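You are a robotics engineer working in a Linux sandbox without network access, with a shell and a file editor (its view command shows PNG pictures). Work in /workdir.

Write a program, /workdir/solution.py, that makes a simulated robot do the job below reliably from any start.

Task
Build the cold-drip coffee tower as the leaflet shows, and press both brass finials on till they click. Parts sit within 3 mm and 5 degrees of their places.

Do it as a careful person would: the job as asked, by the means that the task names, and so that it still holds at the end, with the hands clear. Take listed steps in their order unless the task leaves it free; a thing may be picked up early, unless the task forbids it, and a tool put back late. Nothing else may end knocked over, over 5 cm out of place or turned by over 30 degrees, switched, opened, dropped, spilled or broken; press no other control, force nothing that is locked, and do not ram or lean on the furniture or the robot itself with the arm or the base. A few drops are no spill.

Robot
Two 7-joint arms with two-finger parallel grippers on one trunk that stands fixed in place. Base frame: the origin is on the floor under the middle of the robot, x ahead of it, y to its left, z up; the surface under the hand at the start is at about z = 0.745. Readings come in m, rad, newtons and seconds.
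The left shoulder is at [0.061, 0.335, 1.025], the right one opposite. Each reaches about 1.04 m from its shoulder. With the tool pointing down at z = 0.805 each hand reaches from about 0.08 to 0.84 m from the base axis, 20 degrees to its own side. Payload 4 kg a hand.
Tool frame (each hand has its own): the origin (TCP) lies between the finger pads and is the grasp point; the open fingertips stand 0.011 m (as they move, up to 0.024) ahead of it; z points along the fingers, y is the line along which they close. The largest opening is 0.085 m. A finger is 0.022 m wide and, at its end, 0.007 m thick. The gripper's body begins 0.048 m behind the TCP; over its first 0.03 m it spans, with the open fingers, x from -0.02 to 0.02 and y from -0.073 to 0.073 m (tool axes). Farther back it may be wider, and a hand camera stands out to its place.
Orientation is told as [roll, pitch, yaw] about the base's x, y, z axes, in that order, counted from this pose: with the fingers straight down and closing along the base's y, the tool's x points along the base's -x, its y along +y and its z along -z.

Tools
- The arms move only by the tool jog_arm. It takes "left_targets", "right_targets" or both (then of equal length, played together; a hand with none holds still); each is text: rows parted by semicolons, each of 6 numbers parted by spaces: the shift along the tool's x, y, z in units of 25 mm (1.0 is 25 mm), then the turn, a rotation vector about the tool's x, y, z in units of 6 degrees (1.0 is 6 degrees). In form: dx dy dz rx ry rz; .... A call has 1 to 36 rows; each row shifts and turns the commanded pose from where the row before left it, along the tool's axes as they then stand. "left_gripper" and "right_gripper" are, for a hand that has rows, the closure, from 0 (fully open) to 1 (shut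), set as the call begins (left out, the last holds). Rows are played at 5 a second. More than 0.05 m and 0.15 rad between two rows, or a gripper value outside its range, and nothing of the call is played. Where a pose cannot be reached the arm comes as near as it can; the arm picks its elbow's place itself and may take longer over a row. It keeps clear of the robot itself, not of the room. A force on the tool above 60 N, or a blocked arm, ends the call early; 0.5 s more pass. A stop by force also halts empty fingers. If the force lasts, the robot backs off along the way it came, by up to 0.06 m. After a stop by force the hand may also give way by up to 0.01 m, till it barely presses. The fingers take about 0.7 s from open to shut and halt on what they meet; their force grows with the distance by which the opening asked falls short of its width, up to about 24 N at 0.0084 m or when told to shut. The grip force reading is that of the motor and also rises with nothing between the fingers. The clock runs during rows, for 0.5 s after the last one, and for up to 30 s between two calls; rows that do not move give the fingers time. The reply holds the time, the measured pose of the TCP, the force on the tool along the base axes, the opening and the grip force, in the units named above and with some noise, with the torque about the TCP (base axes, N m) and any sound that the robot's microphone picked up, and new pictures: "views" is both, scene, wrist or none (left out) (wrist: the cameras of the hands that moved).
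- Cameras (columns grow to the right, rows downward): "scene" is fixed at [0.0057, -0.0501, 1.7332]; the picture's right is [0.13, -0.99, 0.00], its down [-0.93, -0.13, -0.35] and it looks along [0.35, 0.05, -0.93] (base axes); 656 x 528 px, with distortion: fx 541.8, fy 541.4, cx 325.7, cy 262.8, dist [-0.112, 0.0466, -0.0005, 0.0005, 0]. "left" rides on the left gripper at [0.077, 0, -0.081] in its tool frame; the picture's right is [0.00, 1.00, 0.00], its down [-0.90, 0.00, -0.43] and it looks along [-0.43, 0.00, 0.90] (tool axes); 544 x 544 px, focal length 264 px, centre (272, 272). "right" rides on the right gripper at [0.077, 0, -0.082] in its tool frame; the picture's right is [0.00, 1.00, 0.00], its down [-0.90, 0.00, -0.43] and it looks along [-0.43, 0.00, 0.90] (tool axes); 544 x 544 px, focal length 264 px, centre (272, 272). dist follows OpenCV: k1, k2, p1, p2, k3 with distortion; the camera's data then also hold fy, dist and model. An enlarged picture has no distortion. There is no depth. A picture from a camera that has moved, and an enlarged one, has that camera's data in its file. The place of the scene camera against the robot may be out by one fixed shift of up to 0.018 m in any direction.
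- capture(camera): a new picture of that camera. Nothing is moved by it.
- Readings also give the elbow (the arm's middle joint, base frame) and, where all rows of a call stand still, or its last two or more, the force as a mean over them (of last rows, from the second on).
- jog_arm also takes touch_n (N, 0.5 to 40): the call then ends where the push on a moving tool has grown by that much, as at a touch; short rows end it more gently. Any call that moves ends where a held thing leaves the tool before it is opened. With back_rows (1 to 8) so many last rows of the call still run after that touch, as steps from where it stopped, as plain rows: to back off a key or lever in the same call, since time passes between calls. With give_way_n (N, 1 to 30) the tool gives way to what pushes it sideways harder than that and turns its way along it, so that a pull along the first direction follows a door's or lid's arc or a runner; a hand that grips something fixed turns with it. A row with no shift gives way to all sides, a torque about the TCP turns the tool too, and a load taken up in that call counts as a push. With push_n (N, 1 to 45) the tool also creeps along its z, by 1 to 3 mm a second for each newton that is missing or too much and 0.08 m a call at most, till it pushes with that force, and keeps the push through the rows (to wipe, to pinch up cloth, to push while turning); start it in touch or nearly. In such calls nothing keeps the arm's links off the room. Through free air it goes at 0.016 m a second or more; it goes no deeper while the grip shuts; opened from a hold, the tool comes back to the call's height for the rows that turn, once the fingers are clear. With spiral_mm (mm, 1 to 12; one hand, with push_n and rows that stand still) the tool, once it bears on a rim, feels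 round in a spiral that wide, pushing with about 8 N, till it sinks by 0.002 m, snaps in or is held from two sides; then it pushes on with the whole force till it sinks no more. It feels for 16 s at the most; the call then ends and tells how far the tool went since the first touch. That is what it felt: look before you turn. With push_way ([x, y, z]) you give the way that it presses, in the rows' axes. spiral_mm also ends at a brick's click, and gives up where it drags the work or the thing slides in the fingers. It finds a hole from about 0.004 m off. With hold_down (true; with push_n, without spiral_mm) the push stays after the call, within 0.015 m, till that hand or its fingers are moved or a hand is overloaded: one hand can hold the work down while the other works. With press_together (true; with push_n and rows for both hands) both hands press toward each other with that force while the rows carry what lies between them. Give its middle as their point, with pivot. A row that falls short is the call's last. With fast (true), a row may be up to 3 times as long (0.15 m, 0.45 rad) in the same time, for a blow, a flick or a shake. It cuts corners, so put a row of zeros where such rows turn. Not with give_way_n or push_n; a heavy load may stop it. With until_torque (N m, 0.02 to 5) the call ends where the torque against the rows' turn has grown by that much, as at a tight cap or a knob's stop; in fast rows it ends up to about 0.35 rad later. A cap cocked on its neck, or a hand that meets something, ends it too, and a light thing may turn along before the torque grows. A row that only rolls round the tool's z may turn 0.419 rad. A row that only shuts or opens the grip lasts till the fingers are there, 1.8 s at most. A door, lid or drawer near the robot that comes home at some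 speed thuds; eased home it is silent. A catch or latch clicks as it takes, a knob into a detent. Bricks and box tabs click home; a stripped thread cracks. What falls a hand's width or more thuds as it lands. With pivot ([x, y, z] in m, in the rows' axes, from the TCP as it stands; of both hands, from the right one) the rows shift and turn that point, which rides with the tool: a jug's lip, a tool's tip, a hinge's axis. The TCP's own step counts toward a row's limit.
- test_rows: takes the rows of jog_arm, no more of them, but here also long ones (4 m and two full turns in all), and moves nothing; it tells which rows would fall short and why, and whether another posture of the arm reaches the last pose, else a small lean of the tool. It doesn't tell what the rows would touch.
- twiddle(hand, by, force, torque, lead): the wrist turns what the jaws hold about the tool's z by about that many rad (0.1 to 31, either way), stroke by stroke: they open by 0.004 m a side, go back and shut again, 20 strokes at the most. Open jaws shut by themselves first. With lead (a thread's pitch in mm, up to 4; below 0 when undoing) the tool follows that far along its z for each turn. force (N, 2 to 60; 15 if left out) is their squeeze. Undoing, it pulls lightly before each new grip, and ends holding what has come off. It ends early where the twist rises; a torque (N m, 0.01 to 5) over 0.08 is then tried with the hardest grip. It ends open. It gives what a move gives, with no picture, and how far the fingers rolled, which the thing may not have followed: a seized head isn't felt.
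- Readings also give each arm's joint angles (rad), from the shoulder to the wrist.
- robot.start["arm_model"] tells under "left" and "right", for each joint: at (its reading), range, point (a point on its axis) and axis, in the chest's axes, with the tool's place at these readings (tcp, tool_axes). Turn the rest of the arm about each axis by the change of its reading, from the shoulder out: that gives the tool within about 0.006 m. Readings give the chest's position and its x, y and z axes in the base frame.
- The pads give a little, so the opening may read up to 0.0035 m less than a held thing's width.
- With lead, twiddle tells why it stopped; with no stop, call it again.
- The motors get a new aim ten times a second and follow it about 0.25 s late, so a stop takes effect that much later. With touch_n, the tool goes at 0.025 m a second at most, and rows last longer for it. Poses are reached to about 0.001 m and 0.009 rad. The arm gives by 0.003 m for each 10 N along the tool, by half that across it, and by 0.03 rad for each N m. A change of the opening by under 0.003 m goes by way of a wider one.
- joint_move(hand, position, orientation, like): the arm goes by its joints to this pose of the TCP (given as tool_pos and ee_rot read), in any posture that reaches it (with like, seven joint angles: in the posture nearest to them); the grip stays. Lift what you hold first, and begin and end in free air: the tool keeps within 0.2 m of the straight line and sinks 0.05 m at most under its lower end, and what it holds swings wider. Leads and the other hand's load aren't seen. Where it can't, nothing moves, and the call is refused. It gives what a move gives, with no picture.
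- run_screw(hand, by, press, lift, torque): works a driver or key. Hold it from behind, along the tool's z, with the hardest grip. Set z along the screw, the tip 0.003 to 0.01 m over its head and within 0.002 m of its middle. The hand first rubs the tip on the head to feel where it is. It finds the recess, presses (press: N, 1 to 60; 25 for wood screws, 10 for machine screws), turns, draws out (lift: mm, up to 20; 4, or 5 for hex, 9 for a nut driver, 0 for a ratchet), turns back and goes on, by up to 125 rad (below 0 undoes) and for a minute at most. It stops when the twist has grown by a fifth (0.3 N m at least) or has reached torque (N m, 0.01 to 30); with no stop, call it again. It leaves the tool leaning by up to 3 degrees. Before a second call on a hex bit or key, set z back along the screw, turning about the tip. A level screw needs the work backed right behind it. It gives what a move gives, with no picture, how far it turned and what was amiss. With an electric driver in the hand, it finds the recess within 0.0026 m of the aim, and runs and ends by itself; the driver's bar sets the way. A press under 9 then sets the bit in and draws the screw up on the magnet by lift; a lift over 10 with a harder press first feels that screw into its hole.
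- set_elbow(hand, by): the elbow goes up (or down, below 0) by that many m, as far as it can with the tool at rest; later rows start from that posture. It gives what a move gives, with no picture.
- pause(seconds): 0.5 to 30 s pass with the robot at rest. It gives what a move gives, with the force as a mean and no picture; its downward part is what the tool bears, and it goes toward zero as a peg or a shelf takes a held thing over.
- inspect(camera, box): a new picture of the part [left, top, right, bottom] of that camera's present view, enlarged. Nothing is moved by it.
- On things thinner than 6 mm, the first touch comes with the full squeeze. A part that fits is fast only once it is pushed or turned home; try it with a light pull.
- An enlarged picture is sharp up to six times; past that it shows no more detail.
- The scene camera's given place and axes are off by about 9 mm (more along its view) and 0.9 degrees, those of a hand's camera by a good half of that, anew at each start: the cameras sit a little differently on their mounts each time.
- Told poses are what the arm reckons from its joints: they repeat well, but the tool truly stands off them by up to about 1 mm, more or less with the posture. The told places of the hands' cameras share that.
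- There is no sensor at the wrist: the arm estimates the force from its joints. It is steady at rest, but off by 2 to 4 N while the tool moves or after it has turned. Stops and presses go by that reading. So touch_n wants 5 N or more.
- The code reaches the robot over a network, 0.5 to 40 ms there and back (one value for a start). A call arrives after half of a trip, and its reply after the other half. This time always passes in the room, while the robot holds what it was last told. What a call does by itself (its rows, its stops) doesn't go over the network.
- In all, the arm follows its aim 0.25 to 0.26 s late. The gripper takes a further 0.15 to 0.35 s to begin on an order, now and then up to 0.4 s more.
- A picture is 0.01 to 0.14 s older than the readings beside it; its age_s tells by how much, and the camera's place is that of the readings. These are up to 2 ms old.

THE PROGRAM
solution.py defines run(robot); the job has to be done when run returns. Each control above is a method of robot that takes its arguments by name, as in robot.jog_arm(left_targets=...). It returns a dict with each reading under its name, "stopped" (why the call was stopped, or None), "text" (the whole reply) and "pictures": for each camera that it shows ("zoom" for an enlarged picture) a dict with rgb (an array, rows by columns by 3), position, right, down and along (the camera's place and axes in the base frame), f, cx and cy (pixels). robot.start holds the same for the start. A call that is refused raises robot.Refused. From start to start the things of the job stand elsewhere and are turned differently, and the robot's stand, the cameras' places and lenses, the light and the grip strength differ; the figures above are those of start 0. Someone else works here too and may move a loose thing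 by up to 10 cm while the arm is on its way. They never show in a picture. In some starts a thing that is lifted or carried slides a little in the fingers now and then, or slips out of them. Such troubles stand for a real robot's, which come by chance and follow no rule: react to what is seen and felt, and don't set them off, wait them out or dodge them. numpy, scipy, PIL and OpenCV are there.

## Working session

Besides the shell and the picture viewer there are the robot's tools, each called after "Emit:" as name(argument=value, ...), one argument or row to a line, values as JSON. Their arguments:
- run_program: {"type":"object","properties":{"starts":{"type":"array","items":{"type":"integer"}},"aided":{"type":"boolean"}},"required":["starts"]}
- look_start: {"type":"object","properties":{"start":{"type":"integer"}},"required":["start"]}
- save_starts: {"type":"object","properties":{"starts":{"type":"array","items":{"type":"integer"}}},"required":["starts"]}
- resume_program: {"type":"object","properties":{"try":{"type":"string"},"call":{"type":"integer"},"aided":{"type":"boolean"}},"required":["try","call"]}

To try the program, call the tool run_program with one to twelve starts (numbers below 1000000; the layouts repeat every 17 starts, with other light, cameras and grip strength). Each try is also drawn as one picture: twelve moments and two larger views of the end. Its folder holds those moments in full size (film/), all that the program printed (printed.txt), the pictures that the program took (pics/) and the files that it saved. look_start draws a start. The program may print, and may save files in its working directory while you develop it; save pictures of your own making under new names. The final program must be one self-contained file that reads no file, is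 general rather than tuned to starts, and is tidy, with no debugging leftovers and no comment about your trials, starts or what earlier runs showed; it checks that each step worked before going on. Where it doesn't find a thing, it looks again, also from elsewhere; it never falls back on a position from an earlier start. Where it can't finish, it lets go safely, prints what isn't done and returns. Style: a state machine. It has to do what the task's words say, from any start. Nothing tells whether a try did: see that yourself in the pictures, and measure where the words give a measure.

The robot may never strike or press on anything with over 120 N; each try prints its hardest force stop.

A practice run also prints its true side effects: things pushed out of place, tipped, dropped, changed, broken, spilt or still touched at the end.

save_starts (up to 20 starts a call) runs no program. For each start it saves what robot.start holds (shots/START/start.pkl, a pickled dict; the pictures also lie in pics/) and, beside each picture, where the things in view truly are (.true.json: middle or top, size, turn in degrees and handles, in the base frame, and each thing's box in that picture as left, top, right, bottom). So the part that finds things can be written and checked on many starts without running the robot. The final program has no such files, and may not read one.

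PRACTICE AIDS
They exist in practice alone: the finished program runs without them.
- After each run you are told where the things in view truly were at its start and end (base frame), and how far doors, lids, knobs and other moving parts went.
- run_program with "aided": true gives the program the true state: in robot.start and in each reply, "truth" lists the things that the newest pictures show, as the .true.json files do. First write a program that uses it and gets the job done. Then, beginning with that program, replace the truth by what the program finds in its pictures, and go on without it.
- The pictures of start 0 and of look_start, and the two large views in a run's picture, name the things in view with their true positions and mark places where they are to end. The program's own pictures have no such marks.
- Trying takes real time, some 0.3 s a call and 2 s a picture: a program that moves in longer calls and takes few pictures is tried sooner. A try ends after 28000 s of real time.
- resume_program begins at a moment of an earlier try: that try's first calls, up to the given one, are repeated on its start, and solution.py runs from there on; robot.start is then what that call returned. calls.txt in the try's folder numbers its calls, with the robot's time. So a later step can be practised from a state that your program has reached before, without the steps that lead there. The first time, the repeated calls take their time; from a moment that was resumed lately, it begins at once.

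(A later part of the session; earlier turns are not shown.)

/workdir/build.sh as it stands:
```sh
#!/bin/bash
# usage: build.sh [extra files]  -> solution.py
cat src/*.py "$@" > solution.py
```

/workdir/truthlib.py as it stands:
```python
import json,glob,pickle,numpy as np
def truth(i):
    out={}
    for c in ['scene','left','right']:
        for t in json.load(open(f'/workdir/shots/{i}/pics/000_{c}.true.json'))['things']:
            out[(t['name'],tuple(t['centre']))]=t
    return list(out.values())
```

```bash
cd /workdir && cat src/h_grasps.py src/i_hand.py; cat exp/hooks.py; cat exp/brief.sh
```

```text
# ---------------------------------------------------------------- grasps

@dataclass
class Waist:
    """Where a kind is gripped (mm): its width there, the stretch that is so wide, and the best height and lean."""
    width: float
    low: float
    high: float
    best: float
    lean: float


WAISTS = {CARAFE: Waist(60, 20, 66, 48, 55), DARK_PILLAR: Waist(24, 30, 125, 85, 55), PALE_PILLAR: Waist(24, 25, 100, 65, 55),
          SHELF: Waist(56, 0, 10, 5, 15), BREWER: Waist(52, 34, 74, 52, 45), SPREADER: Waist(14, 9, 22, 16, 30),
          FINIAL: Waist(22, 0, 20, 11, 30), TANK: Waist(60, 36, 119, 70, 60), LID: Waist(60, 7, 19, 13, 30),
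          VALVE: Waist(18, 96, 112, 104, 45)}
GAPE, STANDOFF, HOVER, FINGER_MARGIN = 0.012, 0.06, 0.025, 0.0012


@dataclass(eq=False)
class Grasp:
    """The tool's pose in the part's frame; grasps of one attitude (lean, camera above) differ by a shift alone."""
    tool: np.ndarray
    attitude: tuple = ()
    cost: float = 0.0


@functools.cache
def grasps_of(kind):
    """Lists of the kind's grasps, one for each attitude; lists and grasps run from the best on."""
    waist = WAISTS[kind]
    width, span = waist.width / 1000, waist.high - waist.low
    tip, body = fingertip(width), hand_spheres(width, 0.003)
    body = body[body[:, 3] > 0]
    line = np.arange(waist.low + 0.25, waist.high, 0.5)
    heights = np.arange(waist.low - 4, waist.high + 5, 2) if span < 25 else np.linspace(waist.low + 12, waist.high - 12, 5)
    families = []
    for lean, above in itertools.product(np.arange(0, 181, 7.5).tolist(), (True, False)):
        axes, family = tool_axes(np.pi / 2, lean * DEG, above), []
        for depth, height in itertools.product((0.002, 0.006, 0.011, 0.017), heights):
            tool = frame(UP * height / 1000 + (depth - tip) * axes[:, 2], axes)
            across, _, ahead = place(inverse(tool), np.outer(line / 1000, UP)).T
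            touched = line[(np.abs(across) < 0.0095) & (ahead < tip - 0.0015) & (ahead > tip - 0.035)]
            if len(touched) >= 10 and clearance(kind.solids, carried(tool[None], body), body[:, 3])[0] > 0:
                cost = (abs(lean - waist.lean) / 30 + (0 if above else 1.5) + abs(touched.mean() - waist.best) / 25 +
                        4 * max(0, 1 - len(touched) / 2 / min(span, 22)) + (0.017 - depth) * (120 if span >= 25 else 40))
                family.append(Grasp(tool, (lean, above), cost))
        families.append(sorted(family, key=lambda grasp: grasp.cost))
    return sorted(filter(None, families), key=lambda family: family[0].cost)


def gape(kind):
    return WAISTS[kind].width / 1000 + GAPE


def standoff(tool):
    return shifted(tool, -STANDOFF * tool[:3, 2])


@dataclass(eq=False)
class Berth:
    """A pose of a part, and how far it has to rise from there to come free."""
    pose: np.ndarray
    depth: float


class Site:
    """A berth at which one hand takes or leaves a part: finds how the hand can stand there for a grasp."""

    def __init__(self, pilot, thing, berth):
        self.pilot, self.thing, self.berth = pilot, thing, berth
        pose, self.lift = berth.pose, berth.depth + HOVER
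        turns = np.arange(0, 360, 15 if thing.kind.round else 180) * DEG
        if abs(pose[2, 2]) < 0.8 and thing.kind.round:
            turns = np.arctan2(pose[2, 1], pose[2, 0]) + np.array([-100, -90, -80, 80, 90, 100]) * DEG
        self.turned = np.array([pose @ frame(axes=turn(UP * angle)) for angle in turns])
        middle = place(pose, UP * thing.kind.height / 2)
        self.all = pilot.world.solids([thing]) + TRUNK + pilot.other.solids(HOME_JOINTS)
        self.solids = [solid for solid in self.all if solid.distance(middle) < 0.4]
        self.own = [solid.moved(pose) for solid in thing.kind.solids]
        self.opened = hand_spheres(gape(thing.kind), BODY_MARGIN)
        self.shut = hand_spheres(gape(thing.kind) - GAPE, BODY_MARGIN)
        self.eases, self.stands = {}, {}

    def ease(self, grasp):
        """The turns of the part about its axis at which the arm has slack with this attitude, and their costs."""
        if grasp.attitude not in self.eases:
            tools = self.turned @ grasp.tool
            sound = (np.abs(tools[:, 2, 1]) < 0.4) & (tools[:, 2, 2] < 0.3)
            stations = [[shifted(tool, UP * self.lift), tool, standoff(tool)] for tool in tools[sound]]
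            slack = self.pilot.slack_from_home(stations, self.all)
            across = -self.pilot.arm.side * (tools[sound, 1, 3] - 0.12 * tools[sound, 1, 2])
            costs = 3 * (1 - slack) ** 2 + 3 * np.abs(tools[sound, 2, 1]) + 15 * np.maximum(across - 0.08, 0)
            self.eases[grasp.attitude] = self.turned[sound][slack > 0.03], costs[slack > 0.03]
        return self.eases[grasp.attitude]

    def finger_room(self, family):
        """For each grasp of a family: the most room that the fingertips have at any turn."""
        tools = (self.ease(family[0])[0] @ np.array([grasp.tool for grasp in family])[:, None]).reshape(-1, 4, 4)
        tips = self.shut[self.shut[:, 2] == self.shut[:, 2].max()]
        return clearance(self.solids, carried(tools, tips), tips[:, 3], 0.015).reshape(len(family), -1).max(1)

    def options(self, grasp):
        """Costs and tool poses of the clear ways to stand with this grasp, the best first."""
        if grasp not in self.stands:
            self.stands[grasp] = self.find_options(grasp)
        return self.stands[grasp]

    def find_options(self, grasp):
        turned, costs = self.ease(grasp)
        tools, room = turned @ grasp.tool, np.full(len(costs), 0.015)
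        checks = [(self.shut, self.solids, 0, 0)]
        checks += [(self.opened, self.solids + self.own, back, 0) for back in (0, 0.015, 0.035, STANDOFF)]
        checks += [(self.shut, self.solids, 0, up) for up in np.arange(0.02, self.lift + 0.01, 0.02)]
        for spheres, solids, back, up in checks:
            poses = tools.copy()
            poses[:, :3, 3] += UP * up - back * poses[:, :3, 2]
            room = np.minimum(room, clearance(solids, carried(poses, spheres), spheres[:, 3], 0.015))
            clear = room > FINGER_MARGIN
            tools, room, costs = tools[clear], room[clear], costs[clear]
            if not clear.any():
                return []
        body = self.opened[self.opened[:, 3] > 0]
        costs = costs + 0.003 / room + 0.02 / np.maximum(clearance(self.solids, carried(tools, body), body[:, 3], 0.04), 0.004)
        return [(costs[i], tools[i]) for i in np.argsort(costs)]


@dataclass
class Transfer:
    """How one hand takes a part and where it leaves it, with the tool's poses at both berths."""
    cost: float
    hand: Pilot
    thing: Thing
    grasp: Grasp
    source: Berth
    goal: Berth
    take: np.ndarray
    leave: np.ndarray


def best_transfer(source, goal, limit=np.inf, barred=()):
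    """The cheapest grasp that suits both sites and costs less than the limit, or None."""
    best = None
    for family in grasps_of(source.thing.kind):
        least = family[0].cost + 1.4
        for site in (source, goal):
            least += site.ease(family[0])[1].min(initial=np.inf) if least < limit else 0
        if least >= limit or (source.pilot, source.thing, family[0].attitude) in barred:
            continue
        rooms = np.array([source.finger_room(family), goal.finger_room(family)])
        merit = np.array([grasp.cost for grasp in family]) + (0.003 / np.maximum(rooms, 1e-6)).sum(0)
        hopeful = (family[i] for i in np.argsort(merit)
                   if rooms[:, i].min() > FINGER_MARGIN and least - family[0].cost + family[i].cost < limit)
        for grasp in itertools.islice((grasp for grasp in hopeful if goal.options(grasp) and source.options(grasp)), 4):
            (taking, take), (leaving, leave) = source.options(grasp)[0], goal.options(grasp)[0]
            if grasp.cost + taking + leaving < limit:
                limit = grasp.cost + taking + leaving
                best = Transfer(limit, source.pilot, source.thing, grasp, source.berth, goal.berth, take, leave)
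    return best


def cheapest_transfer(pairs, limit=np.inf, barred=()):
    best = None
    for source, goal in pairs:
        best = best_transfer(source, goal, best.cost if best else limit, barred) or best
    return best


def free_spots(world, thing, side, count):
    """Level places on one side of the table with much room round them, where the thing can be put down."""
    points = place(world.board.pose, grid((-0.1, 0.22), sorted((side * 0.2, side * 0.54)), 0.02))
    points[:, 2] = ground(world, points + UP * 0.04)
    rim = ring((0, 0), thing.kind.extent + 0.015, 0, 0.02)[0]
    points = points[np.all([ground(world, points + offset + UP * 0.04) == points[:, 2] for offset in rim], 0)]
    others = [solid for solid in world.solids([thing]) if solid.distance(world.board.pose[:3, 3]) > 0.001]
    room = clearance(others, points[:, None] + UP * np.array([[0.03], [0.1]]), np.zeros(2), 0.2)
    worth, spots = room - 0.2 * np.linalg.norm(points[:, :2] - (0.45, side * 0.42), axis=1), []
    for index in np.argsort(-worth):
        if len(spots) < count and room[index] > thing.kind.extent + 0.015 and all(np.linalg.norm(points[index] - spot) > 0.1 for spot in spots):
            spots.append(points[index])
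    return spots


def detour(hands, thing, source, goal, barred):
    """A transfer that puts the thing down in such a way that it can be taken to its goal from there, or None."""
    world, kind = hands[0].world, thing.kind
    sources = [Site(hand, thing, source) for hand in hands]
    for hand in sorted(hands, key=lambda hand: np.linalg.norm(hand.arm.home[:3, 3] - thing.middle())):
        final, best, limit = Site(hand, thing, goal), None, np.inf
        for spot, tilt in itertools.product(free_spots(world, thing, hand.arm.side, 2), STEADY_RESTS[kind]):
            turns, height = rest_turns(kind, tilt)
            for axes in turns[::max(1, len(turns) // 8)]:
                berth = Berth(posed(kind, spot + UP * height, axes), 0.005)
                site = Site(hand, thing, berth)
                onward = best_transfer(site, final, limit - 2)
                first = onward and cheapest_transfer([(start, site if start.pilot is hand else Site(start.pilot, thing, berth))
                                                      for start in sources], limit - onward.cost, barred)
                if first:
                    best, limit = first, first.cost + onward.cost
        if best:
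            return best
    return None


# ---------------------------------------------------------------- a hand and its camera

SIGHT = unit([-0.17, 0, 0.985])


class Hand(Pilot):
    """An arm that also looks: at the table, at the tower and at the part that it holds."""

    def __init__(self, arm, other):
        super().__init__(arm, other)
        self.lens = Lens()
        self.whole = View(arm.robot.start['pictures'][arm.name], self.lens, arm.pose, arm.opening)
        self.mount = inverse(arm.pose) @ self.whole.told

    def shoot(self, points=None):
        """A view of the part of the picture that holds the points, or of all of it."""
        size = min(self.whole.free.shape)
        corners = np.array([[0, 0], [size, size]])
        if points is not None:
            corners = self.whole.pixels(place(inverse(self.arm.pose @ self.mount @ self.lens.seat), points)).clip(0, size)
        half = int(np.clip(np.ptp(corners, axis=0).max() / 2, size / 12, size / 2))
        column, row = ((corners.min(0) + corners.max(0)) / 2).clip(half, size - half).astype(int).tolist()
        reply = self.arm.robot.inspect(camera=self.arm.name, box=[column - half, row - half, column + half, row + half])
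        return View(reply['pictures']['zoom'], self.lens, self.arm.pose, self.arm.opening)

    def study_fingers(self):
        """Finds from the finger pads where the camera really sits on its mount."""
        self.arm.grip(0.05)
        self.lens.seat = np.eye(4)
        view = self.shoot(place(self.arm.pose, cube(0, np.array([0.02, 0.05, 0.035])))).unmasked()
        pads, shifts = finger_pads(self.arm.opening), np.arange(-0.014, 0.015, 0.004)

        def attempt(start, reaches):
            return fit(pads, [view], lambda values, _: inverse(view.told @ nudge(values)) @ view.tool,
                       [0.006] * 3 + [0.004] * 3, reaches, (), start)
        starts = itertools.product(shifts, shifts, (-0.007, 0.007), *[(0,)] * 3)
        values, _ = max((attempt(start, (0.002, 0.001, 0.0005)) for start in starts), key=lambda result: result[1])
        values, support = attempt(values, (0.0005, 0.0003, 0.0002))
        self.lens.seat = nudge(values)
        self.arm.grip(WIDEST)
        if support < 0.6:
            raise Setback(f'the {self.arm.name} camera does not show the fingers clearly')

    def viewpoint(self, target, heading, lean, distance):
        axes = tool_axes(heading * DEG, lean * DEG)
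        return frame(target - axes @ (self.mount[:3, 3] + distance * SIGHT), axes)

    def face(self, target, heading, lean, distance, subject=None):
        """Goes to where the camera sees the target from about this side (degrees); False if there is no such place.

        The hand stays over all loose parts, and prefers places from which nothing hides the subject.
        """
        wishes = sorted((abs(aside) / 60 + abs(slant - lean) / 15 + farther / 0.06, heading + aside, slant, distance + farther)
                        for aside, slant, farther in itertools.product(range(-165, 181, 15), range(0, 81, 10), (0, 0.04, 0.09, 0.15)))
        costs = np.array([wish[0] for wish in wishes[:250]])
        poses = np.array([self.viewpoint(target, *wish[1:]) for wish in wishes[:250]])
        spheres, solids = self.spheres(), self.obstacles()
        centres = carried(poses, spheres)
        clear = ((centres[..., 2] - spheres[:, 3]).min(1) > self.world.ceiling() + 0.01) & (clearance(solids, centres, spheres[:, 3]) > 0.02)
        slack = self.slack_from_home(poses[clear][:, None], solids)
        order = np.argsort(costs[clear] + 2 * (1 - slack) + 99 * (slack < 0.1))[:min(30, (slack >= 0.1).sum())]
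        poses, costs = poses[clear][order], (costs[clear] + 2 * (1 - slack))[order]
        if subject is not None:
            blockers, skin = self.world.opaque([subject]), place(subject.pose, subject.kind.skin[::3]) + UP * 0.001
            costs += [5 * blocked(blockers, skin, place(pose, self.mount[:3, 3])).mean() for pose in poses]
        return any(self.travel(pose) for pose in poses[np.argsort(costs)[:4]])

    def holds(self, kind):
        return -0.005 < self.arm.opening - WAISTS[kind].width / 1000 < 0.003

    def expect_load(self):
        if not self.holds(self.load.kind):
            raise Setback(f'the {self.load.kind.name} slipped out of the fingers')

    def fits(self, pose):
        """Whether the hand has room to stand at the pose and to let go there."""
        spheres = hand_spheres(gape(self.load.kind), 0.002)
        return clearance(self.obstacles(), carried(pose[None], spheres), spheres[:, 3])[0] > 0

    def find_load(self, view, leeway):
        """The pose of the load in the view; it may have slid down in the fingers, and by about the leeway aside.

        Where that does not bear it out, it is sought wherever it may have slid or swung between the pads.
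        """
        kind, tool, view = self.load.kind, view.tool, view.unmasked()
        closing = unit(tool[:3, 1] * (1, 1, 0))
        level = frame(tool[:3, 3], np.column_stack([np.cross(closing, UP), closing, UP]))
        blockers = self.world.opaque([self.load]) + [solid.moved(tool) for solid in hand_boxes(self.arm.opening)]

        def slid(ahead, drop, swing):
            return level @ nudge((ahead, 0, -drop, 0, swing, 0)) @ inverse(level) @ tool @ self.hold

        def attempt(start, leeway, rise):
            def pose(values):
                return level @ nudge(values) @ inverse(level) @ start
            spread = np.minimum(leeway * np.array([1, 1, 5, 5, 10, 5]), (1, 0.0005, rise, 0.005, 0.05, 0.005))
            values, support = fit(kind, [view], lambda values, _: inverse(view.pose) @ pose(values),
                                  spread, (0.6 * leeway + 0.001, 0.0015, 0.001, 0.0005, 0.0003), blockers)
            return support, pose(values), values[2]
        tries = [attempt(slid(0, 0, 0), leeway, 0.0005)]
        for drop in (0.004, 0.009, 0.015):
            support, pose, rise = attempt(slid(0, drop, 0), leeway, 0.003)
            tries += [(support - 2 * drop - 0.02, pose)] * bool(rise < drop - 0.0015)
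        if max(entry[0] for entry in tries) < 0.6:
            drops = np.arange(-0.005, min(kind.height / 2, 0.045), 0.005)
            starts = [slid(*way) for way in itertools.product((-0.007, 0, 0.007), drops, np.arange(-24, 25, 8) * DEG)]
            starts.sort(key=lambda start: -judge(Thing(kind, start), [view], blockers, 0.0015).edges)
            tries += [(support - 0.15, pose) for support, pose, _ in (attempt(start, 0.004, 0.003) for start in starts[:16])]
        return max(tries, key=lambda entry: entry[0])[1]

    def gauge(self, berth, bearers, leeway):
        """Measures in one picture how the load stands to the bearers of its berth.

        Gives the tool's pose at which the load would lie in the berth.
        """
        self.expect_load()
        load, world, tool = self.load, self.world, self.arm.pose
        skin = np.vstack([place(pose, load.kind.skin) for pose in (tool @ self.hold, berth.pose)])
        view = self.shoot(np.vstack([cube(point, 0.012) for point in skin[::5]] + [cube(berth.pose[:3, 3], 0.05)]))
        load.pose = self.find_load(view, leeway)
        self.hold = inverse(tool) @ load.pose
        anchor(view, [world.foot, world.board] + world.parts(built=True), load.opaque())
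        if bearers:
            anchor(view, bearers, world.opaque(bearers), (0.0012, 0.0008, 0.0005, 0.0003), (0.0006, 0.0006, 0.0004, 1e-4, 1e-4, 1e-4))
        seated = inverse(view.drift) @ aligned(load.kind, berth.pose, view.drift @ load.pose)
        return seated @ inverse(load.pose) @ tool


# ======== dev hooks
import pickle, time, traceback, builtins
_log = open('log.txt', 'w', buffering=1)
_S = dict(t=0.0, truth={}, shots=[], job=None, n=0)
np.set_printoptions(precision=1, suppress=True, linewidth=200)
KINDS = {k.name: k for k in (FOOT, BOARD, LEAFLET, CARAFE, DARK_PILLAR, PALE_PILLAR, SHELF, BREWER, SPREADER, FINIAL, TANK, LID, VALVE)}
def L(*a): builtins.print('%5.0f' % _S['t'], *a, file=_log)
def print(*a): builtins.print('%.0f' % _S['t'], *a); L('>>>', *a)
class _Proxy:
    def __init__(s, r): s._r = r; s.start = r.start; s.Refused = r.Refused
    def __getattr__(s, n):
        f = getattr(s._r, n)
        def g(**k):
            r = f(**k); _S['t'] = r.get('time_s', _S['t']); _S['n'] += 1; _S['last'] = r
            if n == 'inspect': _S['truth'] = r.get('truth') or []
            if r.get('stopped') and 'as much as was asked' not in str(r['stopped']): L('   STOP', n, r['stopped'][:150])
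            for l in r['text'].split('\n'):
                if l.startswith('heard'): L('   ', l)
            return r
        return g
def _terr(kind, pose):
    c = [t for t in _S['truth'] if t['name'] == kind.name]
    if not c: return ''
    m = place(pose, kind.middle); t = min(c, key=lambda t: np.linalg.norm(t['centre'] - m))
    return 'err %s tilt %.0f/%.0f' % ((m - t['centre']) * 1000, np.degrees(np.arccos(np.clip(pose[2, 2], -1, 1))), t['tilt'])
def _wrap(cls, name, after):
    f = getattr(cls, name) if cls else globals()[name]
    @functools.wraps(f)
    def g(*a, **k):
        t0 = time.process_time(); r = f(*a, **k); after(r, time.process_time() - t0, *a, **k); return r
    setattr(cls, name, g) if cls else globals().__setitem__(name, g)
def _state(name):
    f = getattr(Job, name)
    def g(self, *a, **k):
        _S['job'] = self; _S['state'] = name
        if name not in ('overlook', 'approach', 'take', 'carry', 'seat', 'release', 'check', 'plan'): L(name.upper(), 'call', _S['n'])
        return f(self, *a, **k)
    setattr(Job, name, g)
for _n in 'wake orient survey plan overlook approach take carry put_back seat press release check review recover finish'.split(): _state(_n)
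def _shot(view, dt, hand, points=None):
    p = dict(_S['last']['pictures']['zoom']); p['rgb'] = cv2.imencode('.png', p['rgb'])[1]
    w = hand.world
    view.number = len(_S['shots'])
    _S['shots'].append(dict(pic=p, hand=hand.arm.name, tool=hand.arm.pose, joints=hand.arm.joints, opening=hand.arm.opening, state=_S['state'], t=_S['t'], truth=_S['truth'],
        seat=hand.lens.seat, tint=hand.lens.tint, hold=hand.hold, load=w.things.index(hand.load) if hand.load else None,
        things=[(t.kind.name, t.pose, t.built) for t in w.things] if w else None,
        target=w.things.index(_S['job'].transfer.thing) if w and _S['job'].transfer and _S['job'].transfer.thing in w.things else None,
        goal=(_S['job'].transfer.goal.pose, _S['job'].transfer.goal.depth) if _S['job'].transfer else None))
_wrap(Hand, 'shoot', _shot)
def _desc(t): return '%d/%d' % (np.degrees(np.arctan2(t[1, 2] + 1e-3 * t[1, 0], t[0, 2] + 1e-3 * t[0, 0])), np.degrees(np.arccos(np.clip(-t[2, 2], -1, 1))))
def _plan(r, dt, job):
    t = job.transfer
    if t and job.step: L('PLAN', STEPS.index(job.step), t.thing.kind.name, t.thing.middle().round(3).tolist(), t.hand.arm.name, t.grasp.attitude, 'cost %.1f' % t.cost, _desc(t.take), _desc(t.leave), 'bearers', len(job.bearers), 'cpu %.0f' % dt, 'call', _S['n'])
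_wrap(Job, 'plan', _plan)
_wrap(None, 'calibrate', lambda r, dt, *a: L('  calibrate %.2f' % r[1], r[0][:3, 3] * 1000))
_wrap(None, 'identify', lambda r, dt, w, t, v: L('  identify #%d %.2f' % (v[-1].number, r), 'tilt %.0f' % np.degrees(np.arccos(np.clip(t.pose[2, 2], -1, 1)))))
_wrap(Job, 'confirm', lambda r, dt, j, v: L('  confirm', r, offset(j.transfer.thing.kind, j.transfer.thing.pose, j.transfer.source.pose)[0] * 1000, _terr(j.transfer.thing.kind, j.transfer.thing.pose)))
def _pin(r, dt, w, t, v):
    if _S['state'] in ('overlook', 'survey') and r.exposure > 0.45 and r.merit < 0.05: L('    weak', t.kind.name, [x.number for x in v], '%.2f %.2f %.2f' % (r.edges, r.colours, r.exposure))
_wrap(None, 'pinpoint', _pin)
_wrap(None, 'misfit', lambda r, dt, w, t, v, trusted: L('  misfit', t.kind.name, [x.number for x in v], '%.2f' % r[0], offset(t.kind, r[1], t.pose)[0] * 1000, '%.1f' % np.degrees(offset(t.kind, r[1], t.pose)[1]), _terr(t.kind, t.pose)))
_wrap(None, 'search', lambda r, dt, w, k, v, t: L('  search cpu %.0f' % dt, len(v), [x.name for x in k], [(x.kind.name, x.middle().round(3).tolist(), round(np.degrees(np.arccos(np.clip(x.pose[2, 2], -1, 1))))) for x in r]))
_wrap(Hand, 'face', lambda r, dt, h, *a: r or L('  no viewpoint', h.arm.name, a[:4]))
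_wrap(Pilot, 'escape', lambda r, dt, h: L('  escape', h.arm.name))
_wrap(Arm, 'swing', lambda r, dt, a, q: np.abs(q).sum() == np.abs(HOME_JOINTS).sum() or L('  swing piece', q))
_g = Hand.gauge
def _gauge(h, berth, *a):
    before = h.arm.pose @ h.hold; r = _g(h, berth, *a); s, ang = offset(h.load.kind, h.load.pose, before)
    L('  gauge #%d slid' % (len(_S['shots']) - 1), s * 1000, '%.1f deg' % np.degrees(ang), 'drift', (place(berth.pose, h.load.kind.middle) - place(r @ inverse(h.arm.pose) @ h.load.pose, h.load.kind.middle)) * 1000, 'to go', (r[:3, 3] - h.arm.pose[:3, 3]) * 1000, _terr(h.load.kind, h.load.pose))
    _S['seated'] = r; return r
Hand.gauge = _gauge
_m = Arm.move
def _move(a, w, **k):
    r = _m(a, w, **k)
    if k.get('touch_n') == 6 and 'seated' in _S: L('  down', (a.pose[:3, 3] - _S['seated'][:3, 3]) * 1000, 'F', a.force, 'open %.1f' % (a.opening * 1000), '' if not r else 'NO TOUCH')
    elif not r: L('  move stopped', a.stopped[:100], a.force)
    return r
Arm.move = _move
def run(robot):
    try: Job(_Proxy(robot)).run()
    except Exception: L(traceback.format_exc()); raise
    finally:
        pickle.dump(_S['shots'], open('shots.pkl', 'wb')); L('END calls', _S['n'], 'shots', len(_S['shots']), 'cpu %.0f' % time.process_time())
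#!/bin/bash
# brief log: leaves out the lines that are unremarkable
python3 - "$@" <<'P'
import sys,re,glob
import numpy as np
for a in sys.argv[1:]:
  for f in sorted(glob.glob('/workdir/runs/%s*/log.txt'%a)):
    print('==',f.split('/')[-2])
    for l in open(f):
        l=l.rstrip(); w=l.split()
        if len(w)<2: continue
        nums=lambda key:np.array(re.search(key+r' \[([^\]]*)\]',l).group(1).split(),float)
        if w[1]=='identify' and float(w[3])>0.1: continue
        if w[1]=='confirm' and w[2]=='True': continue
        if w[1]=='calibrate' and float(w[2])>0.55: continue
        if w[1]=='gauge' and np.abs(nums('slid')).max()<2.5 and float(re.search(r'([\d.]+) deg',l).group(1))<2: continue
        if w[1]=='down' and np.abs(nums('down')).max()<2.2 and 'NO TOUCH' not in l: continue
        if w[1]=='misfit' and float(re.search(r'\] ([\d.]+|inf) \[',l).group(1))<0.7: continue
        if w[1] in('WAKE','ORIENT','PRESS','FINISH') or 'heard: snap' in l: continue
        if w[1]=='PLAN': l=re.sub(r' bearers [1-9]','',l).replace('cost ','c').replace('call ','#'); l=re.sub(r'(long|short|tall water|tower|brass|drip|tank(?= lid)) ','',l); l=re.sub(r' cpu \d+','',l).replace(', ',',').replace('True','T').replace('False','F')
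        if w[1]=='search': l=l[:400]
        print(re.sub(' +',' ',l))
P
```

```bash
cd /workdir && ./build.sh && python3 -c "import solution" && cat exp/sim.py && OMP_NUM_THREADS=1 timeout 500 python3 exp/sim.py 0 2>&1 | tail -30
```

```text
exec(open('/workdir/exp/dev.py').read())
from truthlib import truth
class Fake:
    class Refused(Exception): pass
    def __init__(s,i):
        s.start=pickle.load(open(f'/workdir/shots/{i}/start.pkl','rb')); st=s.start; s.t=0; s.calls=0
        s.ch={h:Chain(st['arm_model'][h],frame(st['chest position'],np.array(st['chest axes']).T)) for h in('left','right')}
        s.q={h:np.array(st[h+'_joint angles']) for h in s.ch}; s.aim={h:frame(st[h+'_tool_pos'],Rotation.from_euler('xyz',st[h+'_ee_rot']).as_matrix()@TOOL_DOWN) for h in s.ch}
        s.open={h:0.085 for h in s.ch}; s.width=0
    def reply(s):
        r=dict(stopped=None,text='',time_s=s.t); s.calls+=1
        for h in s.ch:
            T=s.ch[h].forward(s.q[h][None])[0][0]
            r.update({h+'_tool_pos':T[:3,3],h+'_ee_rot':Rotation.from_matrix(T[:3,:3]@TOOL_DOWN).as_euler('xyz'),h+'_joint angles':s.q[h],h+'_ft_force':[0,0,0],h+'_opening':s.open[h]})
        return r
    def poses(s,h,text):
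        T=s.aim[h]; out=[]
        for row in text.split(';'):
            v=np.array(row.split(),float); T=T@frame(v[:3]*0.025,turn(v[3:]*6*DEG)); out.append(T)
        return out
    def jog_arm(s,**k):
        for h in s.ch:
            if h+'_targets' in k:
                P=s.poses(h,k[h+'_targets']); q,res=s.ch[h].follow(s.q[h][None],np.array(P)[:,None]); s.q[h]=q[-1,0]; s.aim[h]=P[-1]; s.t+=0.2*len(P)+0.5
                if res.min()<-0.5: print('   SHORT',h)
            if h+'_gripper' in k: s.open[h]=0.085*(1-k[h+'_gripper']) or s.width
        return s.reply()
    def test_rows(s,**k): return dict(text='')
    def joint_move(s,hand,position,orientation,like):
        s.q[hand]=np.array(like); s.aim[hand]=s.ch[hand].forward(s.q[hand][None])[0][0]; s.t+=4; return s.reply()
def desc(t): return '%d/%d'%(np.degrees(np.arctan2(t[1,2]+1e-3*t[1,0],t[0,2]+1e-3*t[0,0])),np.degrees(np.arccos(np.clip(-t[2,2],-1,1))))
Hand.shoot=lambda s,p=None:None
anchor=lambda *a,**k:1
refit=lambda *a,**k:None
stays=lambda *a:True
misfit=lambda w,t,v,trusted:(0,t.pose)
Hand.gauge=lambda s,b,be,l:aligned(s.load.kind,b.pose,s.arm.pose@s.hold)@inverse(s.hold)
EV=[]
_esc=Pilot.escape
def _e(s): EV.append('escape %s in %s from %s %s'%(s.arm.name,JOB.now,s.arm.aim[:3,3].round(2),desc(s.arm.aim))); _esc(s); EV.append('   onward %s q %s'%(terms(s),s.arm.joints.round(1)))
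def terms(s):
    chain=s.arm.chain; joints=s.arm.joints; solids=s.obstacles(); spheres=s.spheres()
    postures = joints + np.linspace(0, 1, 16)[:, None] * (HOME_JOINTS - joints)
    tools = chain.forward(postures)[0]
    stray = np.linalg.norm(tools[:, :3, 3] - between(tools[0], tools[-1], np.linspace(0, 1, 16))[:, :3, 3], axis=1)
    return np.round([clearance(solids, carried(tools, spheres), spheres[:, 3], 0.12).min(),clearance(solids, chain.links(postures), chain.LINK_RADII, 0.12).min() + 0.04,0.25 - stray.max(), tools[:, 2, 3].min() - tools[[0, -1], 2, 3].min() + 0.12],2)
Pilot.escape=_e
_face=Hand.face
def _f(s,*a):
    r=_face(s,*a)
    if not r: EV.append('no viewpoint %s %s'%(s.arm.name,JOB.now))
    return r
Hand.face=_f
class V: drift=np.eye(4)
Hand.shoot=lambda s,p=None:V()
class SimJob(Job):
    verbose=False
    def orient(s):
        s.world=s.given
        for h in s.hands: h.world=s.world
        s.table_views(0)
        for h in s.hands: s.tour(h,[(s.world.foot.middle(),*w) for w in FOOT_VIEWS],0.15)
        return s.plan
    def survey(s,v=()): return s.plan
    def confirm(s,v): return True
    def press(s,c): return s.release
    def plan(s):
        t0=time.time(); r=Job.plan(s); t=s.transfer
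        if s.step and r!=s.finish:
            s.robot.width=WAISTS[t.thing.kind].width/1000
            line='%s %s %s %.1f %s>%s %s t%.0f'%(t.thing.kind.name.split()[-1],t.hand.arm.name[0],t.grasp.attitude,t.cost,desc(t.take),desc(t.leave),'' if s.bearers else 'DETOUR tilt %.0f'%np.degrees(angle_between(t.goal.pose[:3,2],UP)),time.time()-t0)
            if s.verbose: print('  ',line)
            elif t.cost>7 or not s.bearers or s.attempts[s.step]>1: EV.append(line)
        return r
    def run(s):
        state=s.wake
        while state:
            s.now=getattr(state,'func',state).__name__
            try: state=state()
            except Setback as e: EV.append('SETBACK %s'%e); return
def simulate(i,verbose=False,change=None):
    global JOB
    rb=Fake(i); JOB=SimJob(rb); JOB.given=true_world(truth(i)); JOB.verbose=verbose
    for t in JOB.given.things[:3]: t.built=False
    if change: change(JOB.given)
    EV.clear(); t0=time.time(); JOB.run()
    print('layout',i,'robot %.0f s'%rb.t,'calls',rb.calls,'cpu %.0f'%(time.time()-t0),'parts',len(JOB.given.things)-3)
    for e in EV: print('    ',e)
if __name__=='__main__':
    for i in map(int,sys.argv[1:]): simulate(i,len(sys.argv)==2)
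def staged(i,upto):
    """a job at layout i with the first steps built, arms at home"""
    global JOB
    rb=Fake(i); JOB=j=SimJob(rb); j.world=true_world(truth(i)); j.now='x'
    for t in j.world.things[:3]: t.built=False
    for h in j.hands: h.world=j.world; h.arm.swing(HOME_JOINTS)
    for st in STEPS[:upto]:
        t=[t for t in j.world.parts(False) if t.kind is st.kind][0]; t.pose=j.berth(st).pose; t.built=True; j.done[st]=t
    return j
def restaged(run, i, layout):
    """a sim job in the world of a saved shot"""
    global JOB
    S=Shots(run); rb=Fake(layout); JOB=j=SimJob(rb); j.world=S.world(i); j.now='x'
    for h in j.hands: h.world=j.world; h.arm.swing(HOME_JOINTS)
    for st in STEPS:
        t=[t for t in j.world.parts(True) if t.kind is st.kind and np.linalg.norm(t.pose[:3,3]-j.berth(st).pose[:3,3])<0.003]
        if t: j.done[st]=t[0]
    return j,S
   carafe l (45.0, True) 4.2 -96/45>30/45  t5
   pillar r (45.0, True) 3.5 105/45>-30/45  t8
   pillar l (30.0, True) 3.9 44/29>-90/29  t5
   shelf r (15.0, True) 2.0 90/14>90/14  t2
   cylinder l (15.0, True) 3.7 114/15>-120/14  t4
   spreader l (7.5, True) 6.2 92/7>-150/7  t8
   pillar r (37.5, True) 3.4 75/37>90/37  t29
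   pillar r (52.5, True) 2.7 119/52>90/52  t10
   shelf l (15.0, True) 2.9 -90/14>-90/14  t1
   finial r (30.0, True) 4.7 121/30>119/29  t20
   finial r (0.0, True) 5.4 -1/0>90/0  t11
   tank r (60.0, True) 3.0 110/59>105/59  t7
   lid r (7.5, True) 6.1 28/7>44/7  t5
   rod r (45.0, False) 6.7 150/45>90/45  t6
The tower is built and both finials clicked.
layout 0 robot 689 s calls 351 cpu 152 parts 14
     escape right in overlook from [0.4  0.07 0.9 ] -30/45
        onward [ 0.12  0.14 -0.04  0.12] q [ 0.3 -0.2 -0.2  2.  -2.4 -1.   1.9]
```

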